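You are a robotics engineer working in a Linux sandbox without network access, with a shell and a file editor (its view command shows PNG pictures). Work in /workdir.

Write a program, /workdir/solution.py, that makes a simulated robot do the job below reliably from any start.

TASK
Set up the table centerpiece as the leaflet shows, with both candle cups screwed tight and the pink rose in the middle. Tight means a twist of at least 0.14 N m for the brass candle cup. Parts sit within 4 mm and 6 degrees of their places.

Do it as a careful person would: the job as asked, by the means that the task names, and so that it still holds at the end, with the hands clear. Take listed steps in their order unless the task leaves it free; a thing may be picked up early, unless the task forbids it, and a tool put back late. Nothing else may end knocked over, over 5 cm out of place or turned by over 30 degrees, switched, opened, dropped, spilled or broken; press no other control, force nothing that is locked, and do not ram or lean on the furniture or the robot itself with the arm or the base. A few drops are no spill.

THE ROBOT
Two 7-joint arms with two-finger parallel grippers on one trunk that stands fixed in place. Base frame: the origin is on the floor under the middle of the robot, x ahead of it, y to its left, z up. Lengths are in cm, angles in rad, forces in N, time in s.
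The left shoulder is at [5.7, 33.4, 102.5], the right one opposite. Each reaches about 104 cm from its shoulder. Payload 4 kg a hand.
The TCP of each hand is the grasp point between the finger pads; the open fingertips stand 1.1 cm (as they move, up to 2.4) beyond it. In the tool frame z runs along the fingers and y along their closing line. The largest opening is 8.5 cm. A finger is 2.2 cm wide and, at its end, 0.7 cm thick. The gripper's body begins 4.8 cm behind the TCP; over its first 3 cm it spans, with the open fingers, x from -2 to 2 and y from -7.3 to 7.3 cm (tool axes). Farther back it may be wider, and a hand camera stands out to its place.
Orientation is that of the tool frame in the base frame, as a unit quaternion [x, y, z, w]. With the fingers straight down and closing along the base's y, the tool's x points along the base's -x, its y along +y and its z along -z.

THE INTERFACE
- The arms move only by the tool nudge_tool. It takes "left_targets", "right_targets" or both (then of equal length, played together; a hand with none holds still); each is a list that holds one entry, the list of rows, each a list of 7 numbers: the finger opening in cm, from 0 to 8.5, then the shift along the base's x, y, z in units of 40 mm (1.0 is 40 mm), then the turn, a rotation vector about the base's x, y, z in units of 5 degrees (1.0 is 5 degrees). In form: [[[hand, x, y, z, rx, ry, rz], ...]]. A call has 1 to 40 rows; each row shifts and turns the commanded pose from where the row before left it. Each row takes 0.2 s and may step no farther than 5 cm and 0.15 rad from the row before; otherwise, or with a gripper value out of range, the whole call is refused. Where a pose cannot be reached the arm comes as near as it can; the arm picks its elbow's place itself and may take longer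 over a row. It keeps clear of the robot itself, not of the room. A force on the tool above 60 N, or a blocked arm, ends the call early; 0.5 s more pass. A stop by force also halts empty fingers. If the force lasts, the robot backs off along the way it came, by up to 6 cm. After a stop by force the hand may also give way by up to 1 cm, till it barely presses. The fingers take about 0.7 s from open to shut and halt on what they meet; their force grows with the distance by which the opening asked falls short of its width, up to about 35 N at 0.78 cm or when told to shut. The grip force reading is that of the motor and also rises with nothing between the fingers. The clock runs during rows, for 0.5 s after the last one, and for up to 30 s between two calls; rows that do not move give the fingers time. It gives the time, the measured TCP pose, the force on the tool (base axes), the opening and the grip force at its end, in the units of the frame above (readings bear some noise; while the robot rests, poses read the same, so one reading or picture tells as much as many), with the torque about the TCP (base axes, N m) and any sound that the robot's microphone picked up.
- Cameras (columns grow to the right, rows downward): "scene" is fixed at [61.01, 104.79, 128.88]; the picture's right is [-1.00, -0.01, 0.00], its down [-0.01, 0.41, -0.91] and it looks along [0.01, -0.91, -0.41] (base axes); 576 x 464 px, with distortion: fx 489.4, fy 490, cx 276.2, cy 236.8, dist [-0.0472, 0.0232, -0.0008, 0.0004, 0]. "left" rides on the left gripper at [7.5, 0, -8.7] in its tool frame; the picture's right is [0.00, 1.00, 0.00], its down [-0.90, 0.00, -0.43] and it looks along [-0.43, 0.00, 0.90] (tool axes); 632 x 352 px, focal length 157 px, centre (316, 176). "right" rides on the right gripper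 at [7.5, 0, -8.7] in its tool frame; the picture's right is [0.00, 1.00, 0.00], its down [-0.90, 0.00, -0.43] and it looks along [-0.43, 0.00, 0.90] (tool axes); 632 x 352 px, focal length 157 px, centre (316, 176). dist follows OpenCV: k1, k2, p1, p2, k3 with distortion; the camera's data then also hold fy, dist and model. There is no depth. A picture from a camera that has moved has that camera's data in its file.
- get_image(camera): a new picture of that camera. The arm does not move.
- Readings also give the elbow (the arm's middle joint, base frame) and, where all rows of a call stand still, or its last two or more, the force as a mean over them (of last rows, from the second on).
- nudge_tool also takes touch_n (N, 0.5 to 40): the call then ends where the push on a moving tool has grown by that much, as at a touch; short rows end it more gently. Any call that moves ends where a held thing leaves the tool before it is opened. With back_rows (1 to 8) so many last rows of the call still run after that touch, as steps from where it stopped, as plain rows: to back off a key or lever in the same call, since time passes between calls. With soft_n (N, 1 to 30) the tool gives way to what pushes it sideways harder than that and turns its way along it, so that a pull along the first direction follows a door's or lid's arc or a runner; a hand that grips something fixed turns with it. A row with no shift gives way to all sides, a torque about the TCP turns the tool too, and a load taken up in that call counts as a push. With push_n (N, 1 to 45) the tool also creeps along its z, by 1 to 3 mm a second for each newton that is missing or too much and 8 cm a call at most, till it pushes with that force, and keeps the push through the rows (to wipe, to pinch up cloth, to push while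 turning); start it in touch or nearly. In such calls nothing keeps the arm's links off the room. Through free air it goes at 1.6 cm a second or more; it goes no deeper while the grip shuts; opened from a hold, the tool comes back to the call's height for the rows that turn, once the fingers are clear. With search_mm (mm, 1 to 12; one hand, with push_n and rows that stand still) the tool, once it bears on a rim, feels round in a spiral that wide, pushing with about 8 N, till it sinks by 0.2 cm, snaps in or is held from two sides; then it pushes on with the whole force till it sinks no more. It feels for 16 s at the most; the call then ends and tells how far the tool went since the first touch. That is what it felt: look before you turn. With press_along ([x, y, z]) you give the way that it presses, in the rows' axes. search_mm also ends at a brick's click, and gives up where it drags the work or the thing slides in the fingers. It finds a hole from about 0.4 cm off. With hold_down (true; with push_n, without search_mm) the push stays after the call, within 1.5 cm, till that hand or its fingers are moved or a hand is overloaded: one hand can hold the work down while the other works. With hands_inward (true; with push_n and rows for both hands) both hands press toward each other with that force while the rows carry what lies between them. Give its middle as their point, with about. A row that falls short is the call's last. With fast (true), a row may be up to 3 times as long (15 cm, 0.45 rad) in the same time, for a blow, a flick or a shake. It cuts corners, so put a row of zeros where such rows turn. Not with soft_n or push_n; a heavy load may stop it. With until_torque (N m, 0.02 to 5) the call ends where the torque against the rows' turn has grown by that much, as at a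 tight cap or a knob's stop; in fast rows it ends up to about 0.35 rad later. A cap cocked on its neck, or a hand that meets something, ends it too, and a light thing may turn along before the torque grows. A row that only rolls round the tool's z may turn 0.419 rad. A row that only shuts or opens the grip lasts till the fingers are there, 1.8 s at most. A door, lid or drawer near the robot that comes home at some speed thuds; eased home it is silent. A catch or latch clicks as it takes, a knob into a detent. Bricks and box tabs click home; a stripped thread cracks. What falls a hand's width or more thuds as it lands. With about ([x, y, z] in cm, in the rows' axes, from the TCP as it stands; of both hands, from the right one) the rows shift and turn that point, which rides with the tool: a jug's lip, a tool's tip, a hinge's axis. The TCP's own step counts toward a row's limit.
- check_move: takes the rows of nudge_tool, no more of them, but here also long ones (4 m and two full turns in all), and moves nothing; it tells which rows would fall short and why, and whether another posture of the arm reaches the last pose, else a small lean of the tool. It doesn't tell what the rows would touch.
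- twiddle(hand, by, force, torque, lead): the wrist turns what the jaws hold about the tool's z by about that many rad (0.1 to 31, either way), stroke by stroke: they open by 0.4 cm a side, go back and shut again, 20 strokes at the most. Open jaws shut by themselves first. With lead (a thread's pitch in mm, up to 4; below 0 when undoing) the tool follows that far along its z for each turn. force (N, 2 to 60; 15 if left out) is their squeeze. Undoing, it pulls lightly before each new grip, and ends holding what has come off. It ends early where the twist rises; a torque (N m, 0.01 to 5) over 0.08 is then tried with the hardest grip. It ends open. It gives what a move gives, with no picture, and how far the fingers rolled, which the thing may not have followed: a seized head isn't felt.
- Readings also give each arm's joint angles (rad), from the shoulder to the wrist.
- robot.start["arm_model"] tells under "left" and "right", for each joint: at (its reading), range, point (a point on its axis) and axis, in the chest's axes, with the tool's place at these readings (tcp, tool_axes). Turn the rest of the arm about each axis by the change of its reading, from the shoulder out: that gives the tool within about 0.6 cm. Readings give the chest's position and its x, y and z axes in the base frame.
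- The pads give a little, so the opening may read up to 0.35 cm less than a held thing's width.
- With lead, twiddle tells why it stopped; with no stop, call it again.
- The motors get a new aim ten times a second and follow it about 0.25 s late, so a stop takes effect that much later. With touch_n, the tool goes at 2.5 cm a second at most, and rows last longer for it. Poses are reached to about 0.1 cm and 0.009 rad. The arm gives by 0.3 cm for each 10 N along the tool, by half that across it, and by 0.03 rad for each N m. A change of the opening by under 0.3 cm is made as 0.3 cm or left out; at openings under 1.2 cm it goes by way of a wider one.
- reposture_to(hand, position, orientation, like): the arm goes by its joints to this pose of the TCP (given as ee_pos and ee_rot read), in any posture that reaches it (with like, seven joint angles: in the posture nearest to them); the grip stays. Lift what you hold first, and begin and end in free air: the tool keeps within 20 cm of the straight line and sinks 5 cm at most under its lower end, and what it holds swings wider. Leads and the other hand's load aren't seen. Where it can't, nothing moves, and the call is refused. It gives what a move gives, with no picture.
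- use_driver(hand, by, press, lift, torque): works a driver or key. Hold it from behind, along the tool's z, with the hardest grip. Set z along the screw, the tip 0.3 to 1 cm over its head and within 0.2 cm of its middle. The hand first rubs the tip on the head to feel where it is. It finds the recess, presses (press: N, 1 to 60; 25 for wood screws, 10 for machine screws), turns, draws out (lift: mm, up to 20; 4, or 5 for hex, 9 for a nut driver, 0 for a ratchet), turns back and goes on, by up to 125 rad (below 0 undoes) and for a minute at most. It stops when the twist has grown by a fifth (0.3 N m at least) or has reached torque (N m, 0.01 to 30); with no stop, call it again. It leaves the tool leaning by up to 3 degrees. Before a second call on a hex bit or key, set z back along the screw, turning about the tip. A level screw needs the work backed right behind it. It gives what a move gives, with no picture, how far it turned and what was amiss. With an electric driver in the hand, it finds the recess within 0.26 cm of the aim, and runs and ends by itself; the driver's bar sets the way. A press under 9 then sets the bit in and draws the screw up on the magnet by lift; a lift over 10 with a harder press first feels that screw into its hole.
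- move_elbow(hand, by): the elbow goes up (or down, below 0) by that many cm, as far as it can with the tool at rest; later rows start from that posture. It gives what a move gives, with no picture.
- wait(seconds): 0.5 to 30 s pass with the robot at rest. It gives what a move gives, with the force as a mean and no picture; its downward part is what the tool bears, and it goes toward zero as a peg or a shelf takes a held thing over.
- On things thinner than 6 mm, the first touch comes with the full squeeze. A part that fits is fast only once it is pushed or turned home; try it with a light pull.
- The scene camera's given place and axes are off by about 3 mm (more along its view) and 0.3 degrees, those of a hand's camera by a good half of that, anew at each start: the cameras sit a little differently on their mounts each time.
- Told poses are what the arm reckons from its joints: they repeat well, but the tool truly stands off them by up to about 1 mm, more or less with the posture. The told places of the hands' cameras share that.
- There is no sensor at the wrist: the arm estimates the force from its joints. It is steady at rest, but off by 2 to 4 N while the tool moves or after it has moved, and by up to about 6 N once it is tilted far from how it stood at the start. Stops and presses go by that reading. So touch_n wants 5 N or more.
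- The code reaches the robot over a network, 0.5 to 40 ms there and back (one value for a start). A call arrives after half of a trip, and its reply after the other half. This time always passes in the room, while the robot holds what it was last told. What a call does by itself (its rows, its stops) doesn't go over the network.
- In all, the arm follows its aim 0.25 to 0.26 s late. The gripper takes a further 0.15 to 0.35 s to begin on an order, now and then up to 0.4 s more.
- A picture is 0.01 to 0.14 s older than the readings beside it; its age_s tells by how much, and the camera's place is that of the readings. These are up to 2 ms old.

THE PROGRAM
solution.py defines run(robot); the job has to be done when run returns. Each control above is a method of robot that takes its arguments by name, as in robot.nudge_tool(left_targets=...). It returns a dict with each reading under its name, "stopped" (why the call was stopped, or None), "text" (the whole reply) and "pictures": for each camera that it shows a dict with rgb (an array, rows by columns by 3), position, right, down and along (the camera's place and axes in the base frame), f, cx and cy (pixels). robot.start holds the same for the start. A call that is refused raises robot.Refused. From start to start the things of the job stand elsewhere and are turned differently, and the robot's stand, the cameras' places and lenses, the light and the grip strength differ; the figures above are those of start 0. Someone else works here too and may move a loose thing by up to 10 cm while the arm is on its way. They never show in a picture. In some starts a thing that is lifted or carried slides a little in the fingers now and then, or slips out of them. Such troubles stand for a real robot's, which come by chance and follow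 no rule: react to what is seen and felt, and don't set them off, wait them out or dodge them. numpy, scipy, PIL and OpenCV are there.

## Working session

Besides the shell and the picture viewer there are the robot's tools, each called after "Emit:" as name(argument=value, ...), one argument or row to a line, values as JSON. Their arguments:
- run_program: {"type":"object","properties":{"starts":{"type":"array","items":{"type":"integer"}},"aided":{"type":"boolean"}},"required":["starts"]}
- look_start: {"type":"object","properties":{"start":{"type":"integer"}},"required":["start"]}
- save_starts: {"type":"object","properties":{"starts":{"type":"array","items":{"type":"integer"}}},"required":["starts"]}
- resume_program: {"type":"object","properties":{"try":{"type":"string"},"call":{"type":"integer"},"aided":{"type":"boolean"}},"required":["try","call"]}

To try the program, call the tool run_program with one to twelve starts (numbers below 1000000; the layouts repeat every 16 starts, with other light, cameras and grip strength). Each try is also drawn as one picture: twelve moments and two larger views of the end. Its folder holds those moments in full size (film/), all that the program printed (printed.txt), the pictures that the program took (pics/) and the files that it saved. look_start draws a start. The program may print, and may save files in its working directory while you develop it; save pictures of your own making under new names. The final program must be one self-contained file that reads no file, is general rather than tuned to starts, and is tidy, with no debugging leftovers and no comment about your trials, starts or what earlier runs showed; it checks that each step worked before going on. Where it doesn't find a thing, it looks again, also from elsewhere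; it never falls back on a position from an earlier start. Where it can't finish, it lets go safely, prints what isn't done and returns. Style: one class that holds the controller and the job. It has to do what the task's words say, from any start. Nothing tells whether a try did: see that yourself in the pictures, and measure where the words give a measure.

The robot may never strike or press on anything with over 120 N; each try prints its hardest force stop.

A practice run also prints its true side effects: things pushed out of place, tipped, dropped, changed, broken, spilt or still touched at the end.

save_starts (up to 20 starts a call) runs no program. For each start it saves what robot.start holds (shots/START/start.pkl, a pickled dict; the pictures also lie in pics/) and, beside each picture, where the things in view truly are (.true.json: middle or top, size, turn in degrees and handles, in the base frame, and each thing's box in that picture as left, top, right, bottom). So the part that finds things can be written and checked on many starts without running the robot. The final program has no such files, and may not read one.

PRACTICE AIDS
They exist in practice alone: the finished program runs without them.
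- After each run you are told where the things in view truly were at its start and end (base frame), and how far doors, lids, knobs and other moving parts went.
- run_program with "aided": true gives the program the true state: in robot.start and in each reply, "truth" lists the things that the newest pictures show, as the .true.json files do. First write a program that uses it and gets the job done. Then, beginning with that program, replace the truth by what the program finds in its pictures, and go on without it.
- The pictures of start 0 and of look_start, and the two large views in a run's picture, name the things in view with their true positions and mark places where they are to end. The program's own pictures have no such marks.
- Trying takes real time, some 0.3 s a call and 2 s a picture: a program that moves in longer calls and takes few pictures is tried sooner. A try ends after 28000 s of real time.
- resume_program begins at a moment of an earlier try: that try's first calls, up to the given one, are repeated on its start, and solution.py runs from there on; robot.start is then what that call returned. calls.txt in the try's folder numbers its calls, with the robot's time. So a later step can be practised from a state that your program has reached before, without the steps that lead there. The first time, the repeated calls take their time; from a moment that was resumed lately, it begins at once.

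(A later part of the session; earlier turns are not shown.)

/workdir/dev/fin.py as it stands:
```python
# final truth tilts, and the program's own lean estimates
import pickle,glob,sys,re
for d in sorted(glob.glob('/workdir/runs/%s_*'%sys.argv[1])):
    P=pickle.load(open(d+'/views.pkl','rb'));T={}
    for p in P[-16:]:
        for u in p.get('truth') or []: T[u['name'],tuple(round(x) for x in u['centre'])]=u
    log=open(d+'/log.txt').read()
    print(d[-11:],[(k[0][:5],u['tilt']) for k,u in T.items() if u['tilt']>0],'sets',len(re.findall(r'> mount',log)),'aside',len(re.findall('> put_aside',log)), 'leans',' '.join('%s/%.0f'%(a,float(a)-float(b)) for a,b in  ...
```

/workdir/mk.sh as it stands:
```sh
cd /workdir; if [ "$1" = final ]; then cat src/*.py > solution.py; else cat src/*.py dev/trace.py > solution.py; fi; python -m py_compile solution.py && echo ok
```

Emit:
run_program(
  starts=[203,107,100,213,214,215,218,220,221,222],
  aided=true,
)

```text
start 203: the program ran to its end; ended at 1228 s after 762 calls; force stops 0; side effects: none; picture: runs/067_start203/film.png
truly, at the start (base frame, cm): centerpiece base middle [65.6, 7.4, 76.2], turned -135.0 degrees; glass tube vase middle [72.4, 29.8, 78.4], turned -71.0 degrees; white silk rose middle [28.7, 8.5, 75.2], turned 133.0 degrees; glass tube vase middle [60.2, 32.9, 78.4], turned -22.0 degrees; pink silk rose middle [70.2, -1.3, 75.2], turned -54.0 degrees; glass tube vase middle [53.4, 29.3, 78.4], turned 117.0 degrees; white silk rose middle [42.8, -4.8, 83.4], turned -54.0 degrees; red taper candle middle [90.2, 21.9, 82.7], turned -135.0 degrees; red taper candle middle [52.7, -14.6, 82.7], turned -135.0 degrees; brass candle cup middle [94.2, 37.9, 75.8], turned -66.0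 degrees; brass candle cup middle [46.9, 10.0, 75.8], turned 62.0 degrees; rose holder middle [45.2, -7.2, 75.8], turned -135.0 degrees
truly, at the end (base frame, cm): centerpiece base middle [65.6, 7.5, 76.2], turned -135.0 degrees; glass tube vase middle [65.6, 7.6, 79.6], turned -98.0 degrees; white silk rose middle [61.0, 2.9, 84.6], turned 62.0 degrees; glass tube vase middle [60.6, 2.7, 79.6], turned -50.0 degrees; pink silk rose middle [66.1, 7.7, 84.6], turned 83.0 degrees; glass tube vase middle [70.5, 12.5, 79.6], turned 94.0 degrees; white silk rose middle [70.9, 12.8, 84.6], turned -10.0 degrees; red taper candle middle [54.5, -3.4, 86.6], turned -174.0 degrees; red taper candle middle [76.5, 18.4, 86.6], turned -57.0 degrees; brass candle cup middle [76.6, 18.5, 79.5], turned -34.0 degrees; brass candle cup middle [54.5, -3.4, 79.5], turned 60.0 degrees; rose holder middle [45.3, -7.2, 75.8], turned -135.0 degrees
The centerpiece is set up.
t=1228 calls=762

start 107: the program ran to its end; ended at 1113 s after 670 calls; force stops 0; side effects: none; picture: runs/067_start107/film.png
truly, at the start (base frame, cm): centerpiece base middle [65.6, 7.4, 76.2], turned -135.0 degrees; glass tube vase middle [72.4, 29.8, 78.4], turned -71.0 degrees; white silk rose middle [28.7, 8.5, 75.2], turned 133.0 degrees; glass tube vase middle [60.2, 32.9, 78.4], turned -22.0 degrees; pink silk rose middle [70.2, -1.3, 75.2], turned -54.0 degrees; glass tube vase middle [53.4, 29.3, 78.4], turned 117.0 degrees; white silk rose middle [42.8, -4.8, 83.4], turned -54.0 degrees; red taper candle middle [90.2, 21.9, 82.7], turned -135.0 degrees; red taper candle middle [52.7, -14.6, 82.7], turned -135.0 degrees; brass candle cup middle [94.2, 37.9, 75.8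], turned -66.0 degrees; brass candle cup middle [46.9, 10.0, 75.8], turned 62.0 degrees; rose holder middle [45.2, -7.2, 75.8], turned -135.0 degrees
truly, at the end (base frame, cm): centerpiece base middle [65.4, 7.4, 76.2], turned -136.0 degrees; glass tube vase middle [65.3, 7.4, 79.6], turned -100.0 degrees; white silk rose middle [60.9, 2.3, 84.6], turned 62.0 degrees; glass tube vase middle [60.4, 2.5, 79.6], turned -50.0 degrees; pink silk rose middle [65.9, 7.4, 84.6], turned 98.0 degrees; glass tube vase middle [70.4, 12.2, 79.6], turned 102.0 degrees; white silk rose middle [70.8, 11.9, 84.6], turned -9.0 degrees; red taper candle middle [54.2, -3.4, 86.6], turned -175.0 degrees; red taper candle middle [76.5, 18.1, 86.6], turned -42.0 degrees; brass candle cup middle [76.5, 18.2, 79.5], turned -35.0 degrees; brass candle cup middle [54.3, -3.4, 79.5], turned 59.0 degrees; rose holder middle [45.3, -7.2, 75.8], turned -135.0 degrees
The centerpiece is set up.
t=1113 calls=669

start 100: the program ran to its end; ended at 1337 s after 821 calls; force stops 0; side effects: none; picture: runs/067_start100/film.png
truly, at the start (base frame, cm): centerpiece base middle [64.3, 26.2, 76.2], turned -135.0 degrees; glass tube vase middle [80.8, 21.1, 78.4], turned -82.0 degrees; white silk rose middle [32.7, 24.6, 75.2], turned 127.0 degrees; glass tube vase middle [53.7, 38.5, 78.4], turned -115.0 degrees; pink silk rose middle [59.9, 6.9, 75.2], turned -99.0 degrees; glass tube vase middle [69.2, 49.9, 78.4], turned -129.0 degrees; white silk rose middle [42.8, 7.0, 83.4], turned -60.0 degrees; red taper candle middle [90.8, 40.2, 82.7], turned -134.0 degrees; red taper candle middle [52.0, -3.7, 82.7], turned -140.0 degrees; brass candle cup middle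 [96.3, 53.0, 75.8], turned 80.0 degrees; brass candle cup middle [47.6, 26.9, 75.8], turned -161.0 degrees; rose holder middle [45.2, 4.3, 75.8], turned -140.0 degrees
truly, at the end (base frame, cm): centerpiece base middle [64.2, 26.2, 76.2], turned -135.0 degrees; glass tube vase middle [69.2, 31.1, 79.6], turned -74.0 degrees; white silk rose middle [59.6, 20.9, 84.6], turned 40.0 degrees; glass tube vase middle [64.3, 26.2, 79.6], turned -130.0 degrees; pink silk rose middle [64.5, 25.8, 84.6], turned 66.0 degrees; glass tube vase middle [59.3, 21.3, 79.6], turned -158.0 degrees; white silk rose middle [69.7, 31.2, 84.6], turned 175.0 degrees; red taper candle middle [53.3, 15.2, 86.6], turned 173.0 degrees; red taper candle middle [75.1, 37.2, 86.6], turned -107.0 degrees; brass candle cup middle [75.2, 37.1, 79.5], turned 124.0 degrees; brass candle cup middle [53.2, 15.2, 79.5], turned -164.0 degrees
The centerpiece is set up.
t=1337 calls=821

start 213: the program ran to its end; ended at 1087 s after 640 calls; force stops 0; side effects: none; picture: runs/067_start213/film.png
truly, at the start (base frame, cm): centerpiece base middle [62.0, 24.6, 76.2], turned -135.0 degrees; glass tube vase middle [92.2, 41.7, 78.4], turned -106.0 degrees; white silk rose middle [34.2, 19.0, 75.2], turned -77.0 degrees; glass tube vase middle [52.4, 35.6, 78.4], turned 150.0 degrees; pink silk rose middle [54.8, 0.1, 75.2], turned 168.0 degrees; glass tube vase middle [78.6, 23.0, 78.4], turned 62.0 degrees; white silk rose middle [37.4, 5.6, 83.4], turned -45.0 degrees; red taper candle middle [90.0, 32.3, 82.7], turned -136.0 degrees; red taper candle middle [49.0, -2.5, 82.7], turned -125.0 degrees; brass candle cup middle [69.7, 13.5, 75.8], turned -66.0 degrees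; brass candle cup middle [45.3, 28.3, 75.8], turned -114.0 degrees; rose holder middle [40.4, 3.6, 75.8], turned -125.0 degrees
truly, at the end (base frame, cm): centerpiece base middle [62.0, 24.5, 76.2], turned -135.0 degrees; glass tube vase middle [66.9, 29.5, 79.6], turned -157.0 degrees; white silk rose middle [66.9, 29.0, 84.6], turned 162.0 degrees; glass tube vase middle [62.0, 24.5, 79.6], turned 112.0 degrees; pink silk rose middle [62.3, 24.1, 84.6], turned 14.0 degrees; glass tube vase middle [57.1, 19.5, 79.6], turned 59.0 degrees; white silk rose middle [57.2, 19.0, 84.6], turned -11.0 degrees; red taper candle middle [51.2, 13.5, 86.6], turned 114.0 degrees; red taper candle middle [72.9, 35.5, 86.6], turned -164.0 degrees; brass candle cup middle [72.9, 35.6, 79.5], turned -32.0 degrees; brass candle cup middle [51.1, 13.5, 79.5], turned -117.0 degrees
The centerpiece is set up.
t=1086 calls=640

start 214: the program ran to its end; ended at 1058 s after 661 calls; force stops 0; side effects: none; picture: runs/067_start214/film.png
truly, at the start (base frame, cm): centerpiece base middle [68.4, 9.8, 76.2], turned -136.0 degrees; glass tube vase middle [91.4, 11.4, 78.4], turned 20.0 degrees; white silk rose middle [36.1, 3.0, 75.1], turned 78.0 degrees; glass tube vase middle [70.4, 32.3, 78.4], turned -152.0 degrees; pink silk rose middle [67.6, -25.4, 75.2], turned 45.0 degrees; glass tube vase middle [60.2, 29.2, 78.4], turned -133.0 degrees; white silk rose middle [68.2, -3.7, 75.2], turned -39.0 degrees; red taper candle middle [91.4, 21.4, 82.7], turned -142.0 degrees; red taper candle middle [56.7, -18.8, 82.7], turned -134.0 degrees; brass candle cup middle [50.9, 12.9, 75.8], turned 121.0 degrees; brass candle cup middle [48.0, 4.5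, 75.8], turned 14.0 degrees; rose holder middle [49.1, -11.5, 75.8], turned -134.0 degrees
truly, at the end (base frame, cm): centerpiece base middle [68.4, 9.8, 76.2], turned -136.0 degrees; glass tube vase middle [73.4, 14.7, 79.6], turned 21.0 degrees; white silk rose middle [73.9, 14.9, 84.6], turned 83.0 degrees; glass tube vase middle [63.4, 4.9, 79.6], turned -179.0 degrees; pink silk rose middle [68.7, 9.3, 84.6], turned 41.0 degrees; glass tube vase middle [68.4, 9.8, 79.6], turned -149.0 degrees; white silk rose middle [63.9, 4.7, 84.6], turned 85.0 degrees; red taper candle middle [79.5, 20.6, 86.6], turned -146.0 degrees; red taper candle middle [57.3, -1.0, 86.6], turned -138.0 degrees; brass candle cup middle [79.5, 20.7, 79.5], turned 177.0 degrees; brass candle cup middle [57.3, -1.0, 79.5], turned 26.0 degrees; rose holder middle [49.1, -11.5, 75.8], turned -134.0 degrees
The centerpiece is set up.
t=1058 calls=661

start 215: the program ran to its end; ended at 973 s after 585 calls; force stops 0; side effects: none; picture: runs/067_start215/film.png
truly, at the start (base frame, cm): centerpiece base middle [56.5, 23.8, 76.2], turned -119.0 degrees; glass tube vase middle [74.5, 19.1, 78.4], turned 128.0 degrees; white silk rose middle [28.7, 11.9, 83.4], turned -127.0 degrees; glass tube vase middle [77.9, 23.2, 78.4], turned 95.0 degrees; pink silk rose middle [65.3, 9.6, 75.2], turned -63.0 degrees; glass tube vase middle [91.6, 27.4, 78.4], turned 14.0 degrees; white silk rose middle [54.9, -9.3, 75.2], turned 23.0 degrees; red taper candle middle [84.9, 34.1, 82.7], turned -162.0 degrees; red taper candle middle [45.5, -0.8, 82.7], turned -127.0 degrees; brass candle cup middle [46.8, 33.7, 75.8], turned -51.0 degrees; brass candle cup middle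 [36.0, 25.8, 75.8], turned 49.0 degrees; rose holder middle [37.1, 5.6, 75.8], turned -127.0 degrees
truly, at the end (base frame, cm): centerpiece base middle [56.5, 23.8, 76.2], turned -119.0 degrees; glass tube vase middle [53.1, 17.7, 79.6], turned 118.0 degrees; white silk rose middle [60.3, 30.3, 84.6], turned 140.0 degrees; glass tube vase middle [59.8, 30.0, 79.6], turned 73.0 degrees; pink silk rose middle [56.9, 23.4, 84.6], turned 27.0 degrees; glass tube vase middle [56.5, 23.9, 79.6], turned -47.0 degrees; white silk rose middle [53.4, 17.2, 84.6], turned 22.0 degrees; red taper candle middle [49.0, 10.3, 86.6], turned 103.0 degrees; red taper candle middle [64.0, 37.4, 86.6], turned -66.0 degrees; brass candle cup middle [64.0, 37.4, 79.5], turned -33.0 degrees; brass candle cup middle [48.9, 10.3, 79.5], turned 84.0 degrees
The centerpiece is set up.
t=973 calls=585

start 218: the program ran to its end; ended at 1080 s after 668 calls; force stops 0; side effects: none; picture: runs/067_start218/film.png
truly, at the start (base frame, cm): centerpiece base middle [64.3, 12.0, 76.2], turned -135.0 degrees; glass tube vase middle [74.3, 49.4, 78.4], turned 178.0 degrees; white silk rose middle [29.5, 1.0, 74.8], turned 137.0 degrees; glass tube vase middle [83.7, 12.4, 78.4], turned -154.0 degrees; pink silk rose middle [60.9, -8.5, 75.2], turned -5.0 degrees; glass tube vase middle [96.9, 31.0, 78.4], turned 165.0 degrees; white silk rose middle [47.6, -1.2, 82.8], turned 103.0 degrees; red taper candle middle [90.5, 24.7, 82.7], turned -135.0 degrees; red taper candle middle [51.6, -14.1, 82.7], turned -135.0 degrees; brass candle cup middle [64.4, 39.5, 75.8], turned 135.0 degrees; brass candle cup middle [40.1, 12.9, 75.8], turned -159.0 degrees;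 rose holder middle [44.2, -6.7, 75.8], turned -135.0 degrees
truly, at the end (base frame, cm): centerpiece base middle [64.4, 12.1, 76.2], turned -135.0 degrees; glass tube vase middle [59.5, 7.1, 79.6], turned 140.0 degrees; white silk rose middle [69.8, 17.1, 84.6], turned 96.0 degrees; glass tube vase middle [64.4, 12.0, 79.6], turned -158.0 degrees; pink silk rose middle [64.7, 11.6, 84.6], turned 72.0 degrees; glass tube vase middle [69.3, 17.0, 79.6], turned 174.0 degrees; white silk rose middle [59.8, 6.6, 84.6], turned 112.0 degrees; red taper candle middle [53.5, 1.1, 86.6], turned 174.0 degrees; red taper candle middle [75.3, 23.1, 86.6], turned -89.0 degrees; brass candle cup middle [53.5, 1.1, 79.5], turned 49.0 degrees; brass candle cup middle [75.3, 23.1, 79.5], turned 114.0 degrees; rose holder middle [44.2, -6.7, 75.8], turned -135.0 degrees
The centerpiece is set up.
t=1080 calls=668

start 220: the program ran to its end; ended at 989 s after 603 calls; force stops 0; side effects: none; picture: runs/067_start220/film.png
truly, at the start (base frame, cm): centerpiece base middle [64.3, 4.9, 76.2], turned -135.0 degrees; glass tube vase middle [86.1, 7.6, 78.4], turned -30.0 degrees; white silk rose middle [36.6, -6.3, 83.4], turned -135.0 degrees; glass tube vase middle [62.6, 22.8, 78.4], turned -35.0 degrees; pink silk rose middle [45.8, -26.5, 74.6], turned 78.0 degrees; glass tube vase middle [70.2, -1.2, 78.4], turned -152.0 degrees; white silk rose middle [41.6, -11.3, 83.4], turned -55.0 degrees; red taper candle middle [90.5, 17.7, 82.7], turned -135.0 degrees; red taper candle middle [51.6, -21.2, 82.7], turned -135.0 degrees; brass candle cup middle [47.4, 17.2, 75.8], turned -98.0 degrees; brass candle cup middle [43.6, 7.7, 75.8], turned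 33.0 degrees; rose holder middle [44.2, -13.8, 75.8], turned -135.0 degrees
truly, at the end (base frame, cm): centerpiece base middle [64.4, 4.9, 76.2], turned -135.0 degrees; glass tube vase middle [69.3, 9.9, 79.6], turned -33.0 degrees; white silk rose middle [59.8, -0.4, 84.6], turned -78.0 degrees; glass tube vase middle [64.4, 4.9, 79.6], turned -50.0 degrees; pink silk rose middle [64.9, 4.9, 84.6], turned 90.0 degrees; glass tube vase middle [59.4, 0.0, 79.6], turned -144.0 degrees; white silk rose middle [69.7, 9.5, 84.6], turned 16.0 degrees; red taper candle middle [53.4, -6.0, 86.6], turned -174.0 degrees; red taper candle middle [75.3, 15.9, 86.6], turned -66.0 degrees; brass candle cup middle [53.4, -6.0, 79.5], turned -89.0 degrees; brass candle cup middle [75.4, 15.9, 79.5], turned 71.0 degrees; rose holder middle [44.2, -13.8, 75.8], turned -135.0 degrees
Setback: the cup is no longer where it was.
The centerpiece is set up.
t=989 calls=603

start 221: the program ran to its end; ended at 921 s after 549 calls; force stops 0; side effects: none; picture: runs/067_start221/film.png
truly, at the start (base frame, cm): centerpiece base middle [66.2, 10.1, 76.2], turned -132.0 degrees; glass tube vase middle [97.4, 23.2, 78.4], turned 130.0 degrees; white silk rose middle [32.4, 1.8, 75.1], turned 149.0 degrees; glass tube vase middle [73.9, 32.2, 78.4], turned -10.0 degrees; pink silk rose middle [52.6, -21.7, 74.9], turned 102.0 degrees; glass tube vase middle [74.5, 1.7, 78.4], turned -136.0 degrees; white silk rose middle [43.5, -3.8, 83.4], turned -55.0 degrees; red taper candle middle [91.5, 31.6, 82.7], turned -127.0 degrees; red taper candle middle [53.6, -13.6, 82.7], turned -134.0 degrees; brass candle cup middle [58.9, 22.0, 75.8], turned 3.0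 degrees; brass candle cup middle [45.4, 15.7, 75.8], turned -70.0 degrees; rose holder middle [46.1, -6.3, 75.8], turned -134.0 degrees
truly, at the end (base frame, cm): centerpiece base middle [66.1, 9.9, 76.2], turned -132.0 degrees; glass tube vase middle [70.8, 15.1, 79.6], turned 118.0 degrees; white silk rose middle [71.3, 15.2, 84.6], turned 63.0 degrees; glass tube vase middle [61.4, 4.7, 79.6], turned -33.0 degrees; pink silk rose middle [66.3, 10.4, 84.6], turned 155.0 degrees; glass tube vase middle [66.1, 9.9, 79.6], turned -136.0 degrees; white silk rose middle [61.9, 4.4, 84.6], turned 174.0 degrees; red taper candle middle [55.7, -1.6, 86.6], turned 172.0 degrees; red taper candle middle [76.4, 21.3, 86.6], turned -62.0 degrees; brass candle cup middle [76.5, 21.4, 79.5], turned 62.0 degrees; brass candle cup middle [55.7, -1.6, 79.5], turned -70.0 degrees; rose holder middle [46.2, -6.5, 75.8], turned -134.0 degrees
The centerpiece is set up.
t=921 calls=549

start 222: the program ran to its end; ended at 1013 s after 625 calls; force stops 0; side effects: none; picture: runs/067_start222/film.png
truly, at the start (base frame, cm): centerpiece base middle [67.9, 8.5, 76.2], turned -135.0 degrees; glass tube vase middle [68.7, 31.3, 78.4], turned 37.0 degrees; white silk rose middle [39.0, 6.1, 75.2], turned -80.0 degrees; glass tube vase middle [86.6, 23.4, 78.4], turned 87.0 degrees; pink silk rose middle [60.8, -9.9, 75.2], turned 64.0 degrees; glass tube vase middle [85.9, 7.4, 78.4], turned -155.0 degrees; white silk rose middle [46.2, -9.4, 83.4], turned -60.0 degrees; red taper candle middle [97.2, 17.6, 82.7], turned -143.0 degrees; red taper candle middle [55.3, -20.1, 82.7], turned -140.0 degrees; brass candle cup middle [72.9, 41.8, 75.8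], turned -137.0 degrees; brass candle cup middle [55.0, 17.7, 75.8], turned 25.0 degrees; rose holder middle [48.5, -12.1, 75.8], turned -140.0 degrees
truly, at the end (base frame, cm): centerpiece base middle [67.8, 8.5, 76.2], turned -135.0 degrees; glass tube vase middle [62.8, 3.6, 79.6], turned 10.0 degrees; white silk rose middle [63.1, 3.1, 84.6], turned 40.0 degrees; glass tube vase middle [67.8, 8.5, 79.6], turned 73.0 degrees; pink silk rose middle [68.1, 8.0, 84.6], turned 26.0 degrees; glass tube vase middle [72.8, 13.5, 79.6], turned -158.0 degrees; white silk rose middle [73.1, 13.1, 84.6], turned -3.0 degrees; red taper candle middle [56.8, -2.4, 86.6], turned 178.0 degrees; red taper candle middle [78.8, 19.4, 86.6], turned -59.0 degrees; brass candle cup middle [78.8, 19.5, 79.5], turned -103.0 degrees; brass candle cup middle [56.8, -2.4, 79.5], turned 47.0 degrees; rose holder middle [48.6, -12.1, 75.8], turned -140.0 degrees
Setback: the fingers did not close on the cup.
The centerpiece is set up.
t=1013 calls=625
```

```bash
cd /workdir && python dev/fin.py 067; python dev/cupyaw.py 067; python dev/scr.py 067; grep -H "! " runs/067*/log.txt | cut -c1-200
```

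```text
67_start100 [('white', 4), ('pink ', 3), ('white', 3)] sets 13 aside 0 leans 6.4/7 6.8/7 3.3/3 6.4/7 6.1/7 3.0/3 6.0/7 6.6/7 3.0/3 3.1/4 2.5/3 3.5/3 4.2/4 3.0/3
67_start107 [('white', 3), ('pink ', 3), ('white', 3)] sets 11 aside 0 leans 2.7/3 2.7/3 5.2/5 4.4/5 3.0/3 2.9/3 2.6/3 2.6/3 2.9/3 3.0/3
67_start203 [('white', 5), ('pink ', 3), ('white', 4)] sets 12 aside 0 leans 5.4/6 5.2/6 3.0/3 6.9/7 6.8/7 3.1/3 3.3/4 4.1/5 4.4/5 3.8/4 3.1/3
67_start213 [('white', 5), ('pink ', 4), ('white', 4)] sets 11 aside 0 leans 2.7/3 3.7/4 2.9/4 3.5/4 3.3/4 6.2/6 4.6/5 4.8/5 4.0/4 3.5/4
67_start214 [('white', 3), ('pink ', 3), ('white', 5)] sets 11 aside 0 leans 3.2/3 4.5/5 5.6/6 5.7/6 4.5/5 3.5/3 2.6/3 3.0/3 4.4/5 3.4/3
67_start215 [('white', 3), ('pink ', 4), ('white', 4)] sets 11 aside 0 leans 5.1/5 4.9/5 3.8/3 4.5/4 4.3/4 4.5/4 4.0/4 3.5/3
67_start218 [('white', 3), ('pink ', 2), ('white', 4)] sets 11 aside 0 leans 6.7/7 6.9/7 2.9/3 3.2/4 1.9/2 2.5/2 3.5/4 3.1/3
67_start220 [('white', 3), ('pink ', 3), ('white', 3)] sets 10 aside 0 leans 3.1/3 3.4/3 3.7/3 3.4/3 2.9/3 3.4/3
67_start221 [('white', 2), ('pink ', 3), ('white', 3)] sets 10 aside 0 leans 2.5/2 3.3/3 3.3/3 3.2/3 3.3/3 2.4/2
67_start222 [('white', 3), ('pink ', 3), ('white', 3)] sets 10 aside 0 leans 2.8/3 2.8/3 3.6/3 3.1/3 2.9/3 3.2/3
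67_start100   +0 turns3.02 -0.2/r2 -0.12/r2 0.15/r- ||   +0 turns3.07 -0.18/r2 -0.06/r2 0.2/r-
67_start107   +1 turns3.69 0.14/r5 -0.02/r2 0.34/r- ||   -1 turns3.34 -0.09/r2 0.08/r2 0.2/r-
67_start203   +0 turns3.85 -0.04/r2 -0.04/r2 0.21/r- ||   +0 turns3.03 0.04/r2 -0.02/r2 0.21/r-
67_start213   -1 turns3.46 0.2/r2 -0.03/r2 0.2/r- ||   +1 turns3.03 -0.05/r2 0./r2 0.26/r-
67_start214   -3 turns3.04 0.02/r2 0.11/r2 0.48/r- ||   -1 turns3.09 -0.08/r2 0.09/r2 0.34/r-
67_start215   +0 turns3.02 0.04/r2 0.19/r2 0.53/r- ||   -5 turns3.03 0.03/r2 -0.12/r2 0.26/r-
67_start218   +0 turns3.08 0.14/r2 -0.01/r2 0.17/r- ||   -1 turns3.12 0.12/r2 0.21/r2 0.19/r-
67_start220   +0 turns3.06 0.08/r2 0.18/r2 0.59/r- ||   +0 turns3.06 -0.26/r2 -0.29/r2 0.19/r-
67_start221   +0 turns3.10 0.27/r2 0.17/r2 0.75/r- ||   +0 turns3.05 0./r2 -0.03/r2 0.54/r-
67_start222   -1 turns3.07 0.35/r2 0.49/r2 0.53/r- ||   -1 turns3.05 0.04/r2 0.19/r2 0.37/r-
067_start100 3.02 z+1/+5 o+5 xy6 d0.50 | 3.07 z-0/+4 o+4 xy6 d0.51
067_start107 3.69 z-2/+3 o+2 xy5 d0.51 | 3.34 z-2/+2 o+2 xy9 d0.57
067_start203 3.85 z-1/+2 o+2 xy6 d0.54 | 3.03 z-3/+1 o+1 xy3 d0.55S
067_start213 3.46 z-2/+2 o+1 xy6 d0.51 | 3.03 z-1/+2 o+1 xy5 d0.55
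067_start214 3.04 z-2/+2 o+1 xy5 d0.52 | 3.09 z-2/+2 o+2 xy5 d0.51
067_start215 3.02 z-2/+3 o+2 xy7 d0.53 | 3.03 z-3/+1 o+1 xy3 d0.55
067_start218 3.08 z-4/+1 o+0 xy4 d0.53 | 3.12 z-3/+2 o-0 xy8 d0.51
067_start220 3.06 z-2/+2 o+2 xy4 d0.54S | 3.06 z-1/+3 o+2 xy7 d0.51
067_start221 3.10 z-2/+6 o+2 xy7 d0.53 | 3.05 z-3/+2 o+2 xy9 d0.52S
067_start222 3.07 z-2/+2 o+1 xy6 d0.51 | 3.05 z-2/+2 o+2 xy5 d0.53
runs/067_start220/log.txt: 258.0 #128   ! sight RuntimeError('the cup is no longer where it was') cup@[43.66  7.68 75.87] t0.0 ERR[-5.64  0.38  0.07] 0.0 sup0.02
runs/067_start220/log.txt: 258.0 #128  ! pick RuntimeError('the cup is no longer where it was') 
runs/067_start222/log.txt:  96.3 #60  ! pick RuntimeError('the fingers did not close on the cup') 
```

```bash
cd /workdir && python - <<'E'
import re
for r,n in (('067_start203',0),('067_start107',0),('067_start213',0)):
    L=open('runs/%s/log.txt'%r).read().split('\n')
    i=[k for k,l in enumerate(L) if '> screw' in l][n]; j=next(k for k in range(i,len(L)) if '< screw' in L[k])
    print(r,[l.split('<')[1][:110] for l in L[:i] if '< choose' in l or '< route_for' in l][-2:])
    out=[]
    for l in L[i:j]:
        if 'until_torque' in l or l is L[j-1]:
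            T=re.search(r'T \[([^]]*)\]',l)[1].split()[2];w=re.search(r' w([\d.]+)',l)[1];rows=re.search(r'\. \w (\d+)',l)[1]
            s=re.search(r'row (\d+)',l)
            out.append('%s%s:%s%s'%('*' if '0.24' in l.split('[')[0] else '',rows,T,'/r'+s[1] if s else ''))
    print(len(out),' '.join(out))
E
```

```text
067_start203 [' choose left cup@[94.46 37.86 75.86] t0.0 ERR[ 0.26 -0.04  0.06] 0.0 sup0.92 -> 15.5 h3.1 t40 c2.6 arc60 cpu5.', ' route_for_held 15.5 c0.8 arc90 cpu0.2']
24 15:0.06 16:0.08 15:0.02 15:0. 16:0.03 16:0.05 16:0.15 15:-0.03 15:-0.1 15:0.01 15:-0.02 *15:0./r15 *16:0.18/r2 *15:0.25/r2 *15:0.18 *15:0.07/r3 *14:0.25/r5 *12:0.28 *16:0.25 *16:0.28/r6 *11:0.08/r2 *11:-0.04/r2 *11:-0.04/r2 2:0.21
067_start107 [' choose left cup@[94.37 37.92 75.86] t0.0 ERR[0.17 0.02 0.06] 0.0 sup0.93 -> 15.5 h3.1 t40 c2.6 arc60 cpu5.2', ' route_for_held 15.5 c0.7 arc90 cpu0.2']
23 15:0.1 15:0.01 15:0.05 15:0.15 16:0.21 15:0.07 15:0.11 15:-0.04 15:-0.05 15:0.07 15:0.06 *15:0.29/r7 *10:0.1 *16:0.26 *16:-0.02/r3 *14:0.23/r4 *12:0.33/r2 *12:0.36 *15:0.14/r5 *12:0.07/r4 *9:0.14/r5 *6:-0.02/r2 2:0.34
067_start213 [' choose left cup@[69.6  13.49 75.88] t0.0 ERR[-0.1  -0.01  0.08] 0.0 sup0.93 -> -15.5 h2.6 t0 c0.6 arc180 cpu6', ' route_for_held -15.5 c0.7 arc180 cpu0.6']
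12 30:0.05 30:0.11 30:0.16 30:-0.02 30:0.18 *30:-0.12/r30 *30:0.05/r24 *8:0.01/r6 *4:-0.04/r2 *4:0.2/r2 *4:-0.03/r2 2:0.2
```

```bash
cd /workdir && sh mk.sh final && cp solution.py dev/final_v2.py && awk 'length>120' solution.py; python -m pyflakes solution.py 2>&1 | head; grep -n "open(\|pickle\|truth\|import " solution.py; ls runs | sed 's/.*start//' | sort -n | uniq | tr '\n' ' '
```

```text
ok
python3.13: No module named pyflakes
5:import itertools
6:from contextlib import suppress
7:from copy import copy
8:from types import SimpleNamespace as Record
10:import cv2
11:import numpy as np
12:from scipy import ndimage
13:from scipy.spatial.transform import Rotation
0 1 2 3 4 5 6 7 8 9 10 11 12 13 14 15 16 17 18 19 20 21 22 23 25 26 28 31 32 33 35 36 37 39 40 43 45 46 100 101 102 103 104 105 106 107 108 109 110 111 112 114 200 201 202 203 204 205 206 207 208 209 210 211 213 214 215 218 220 221 222 
```

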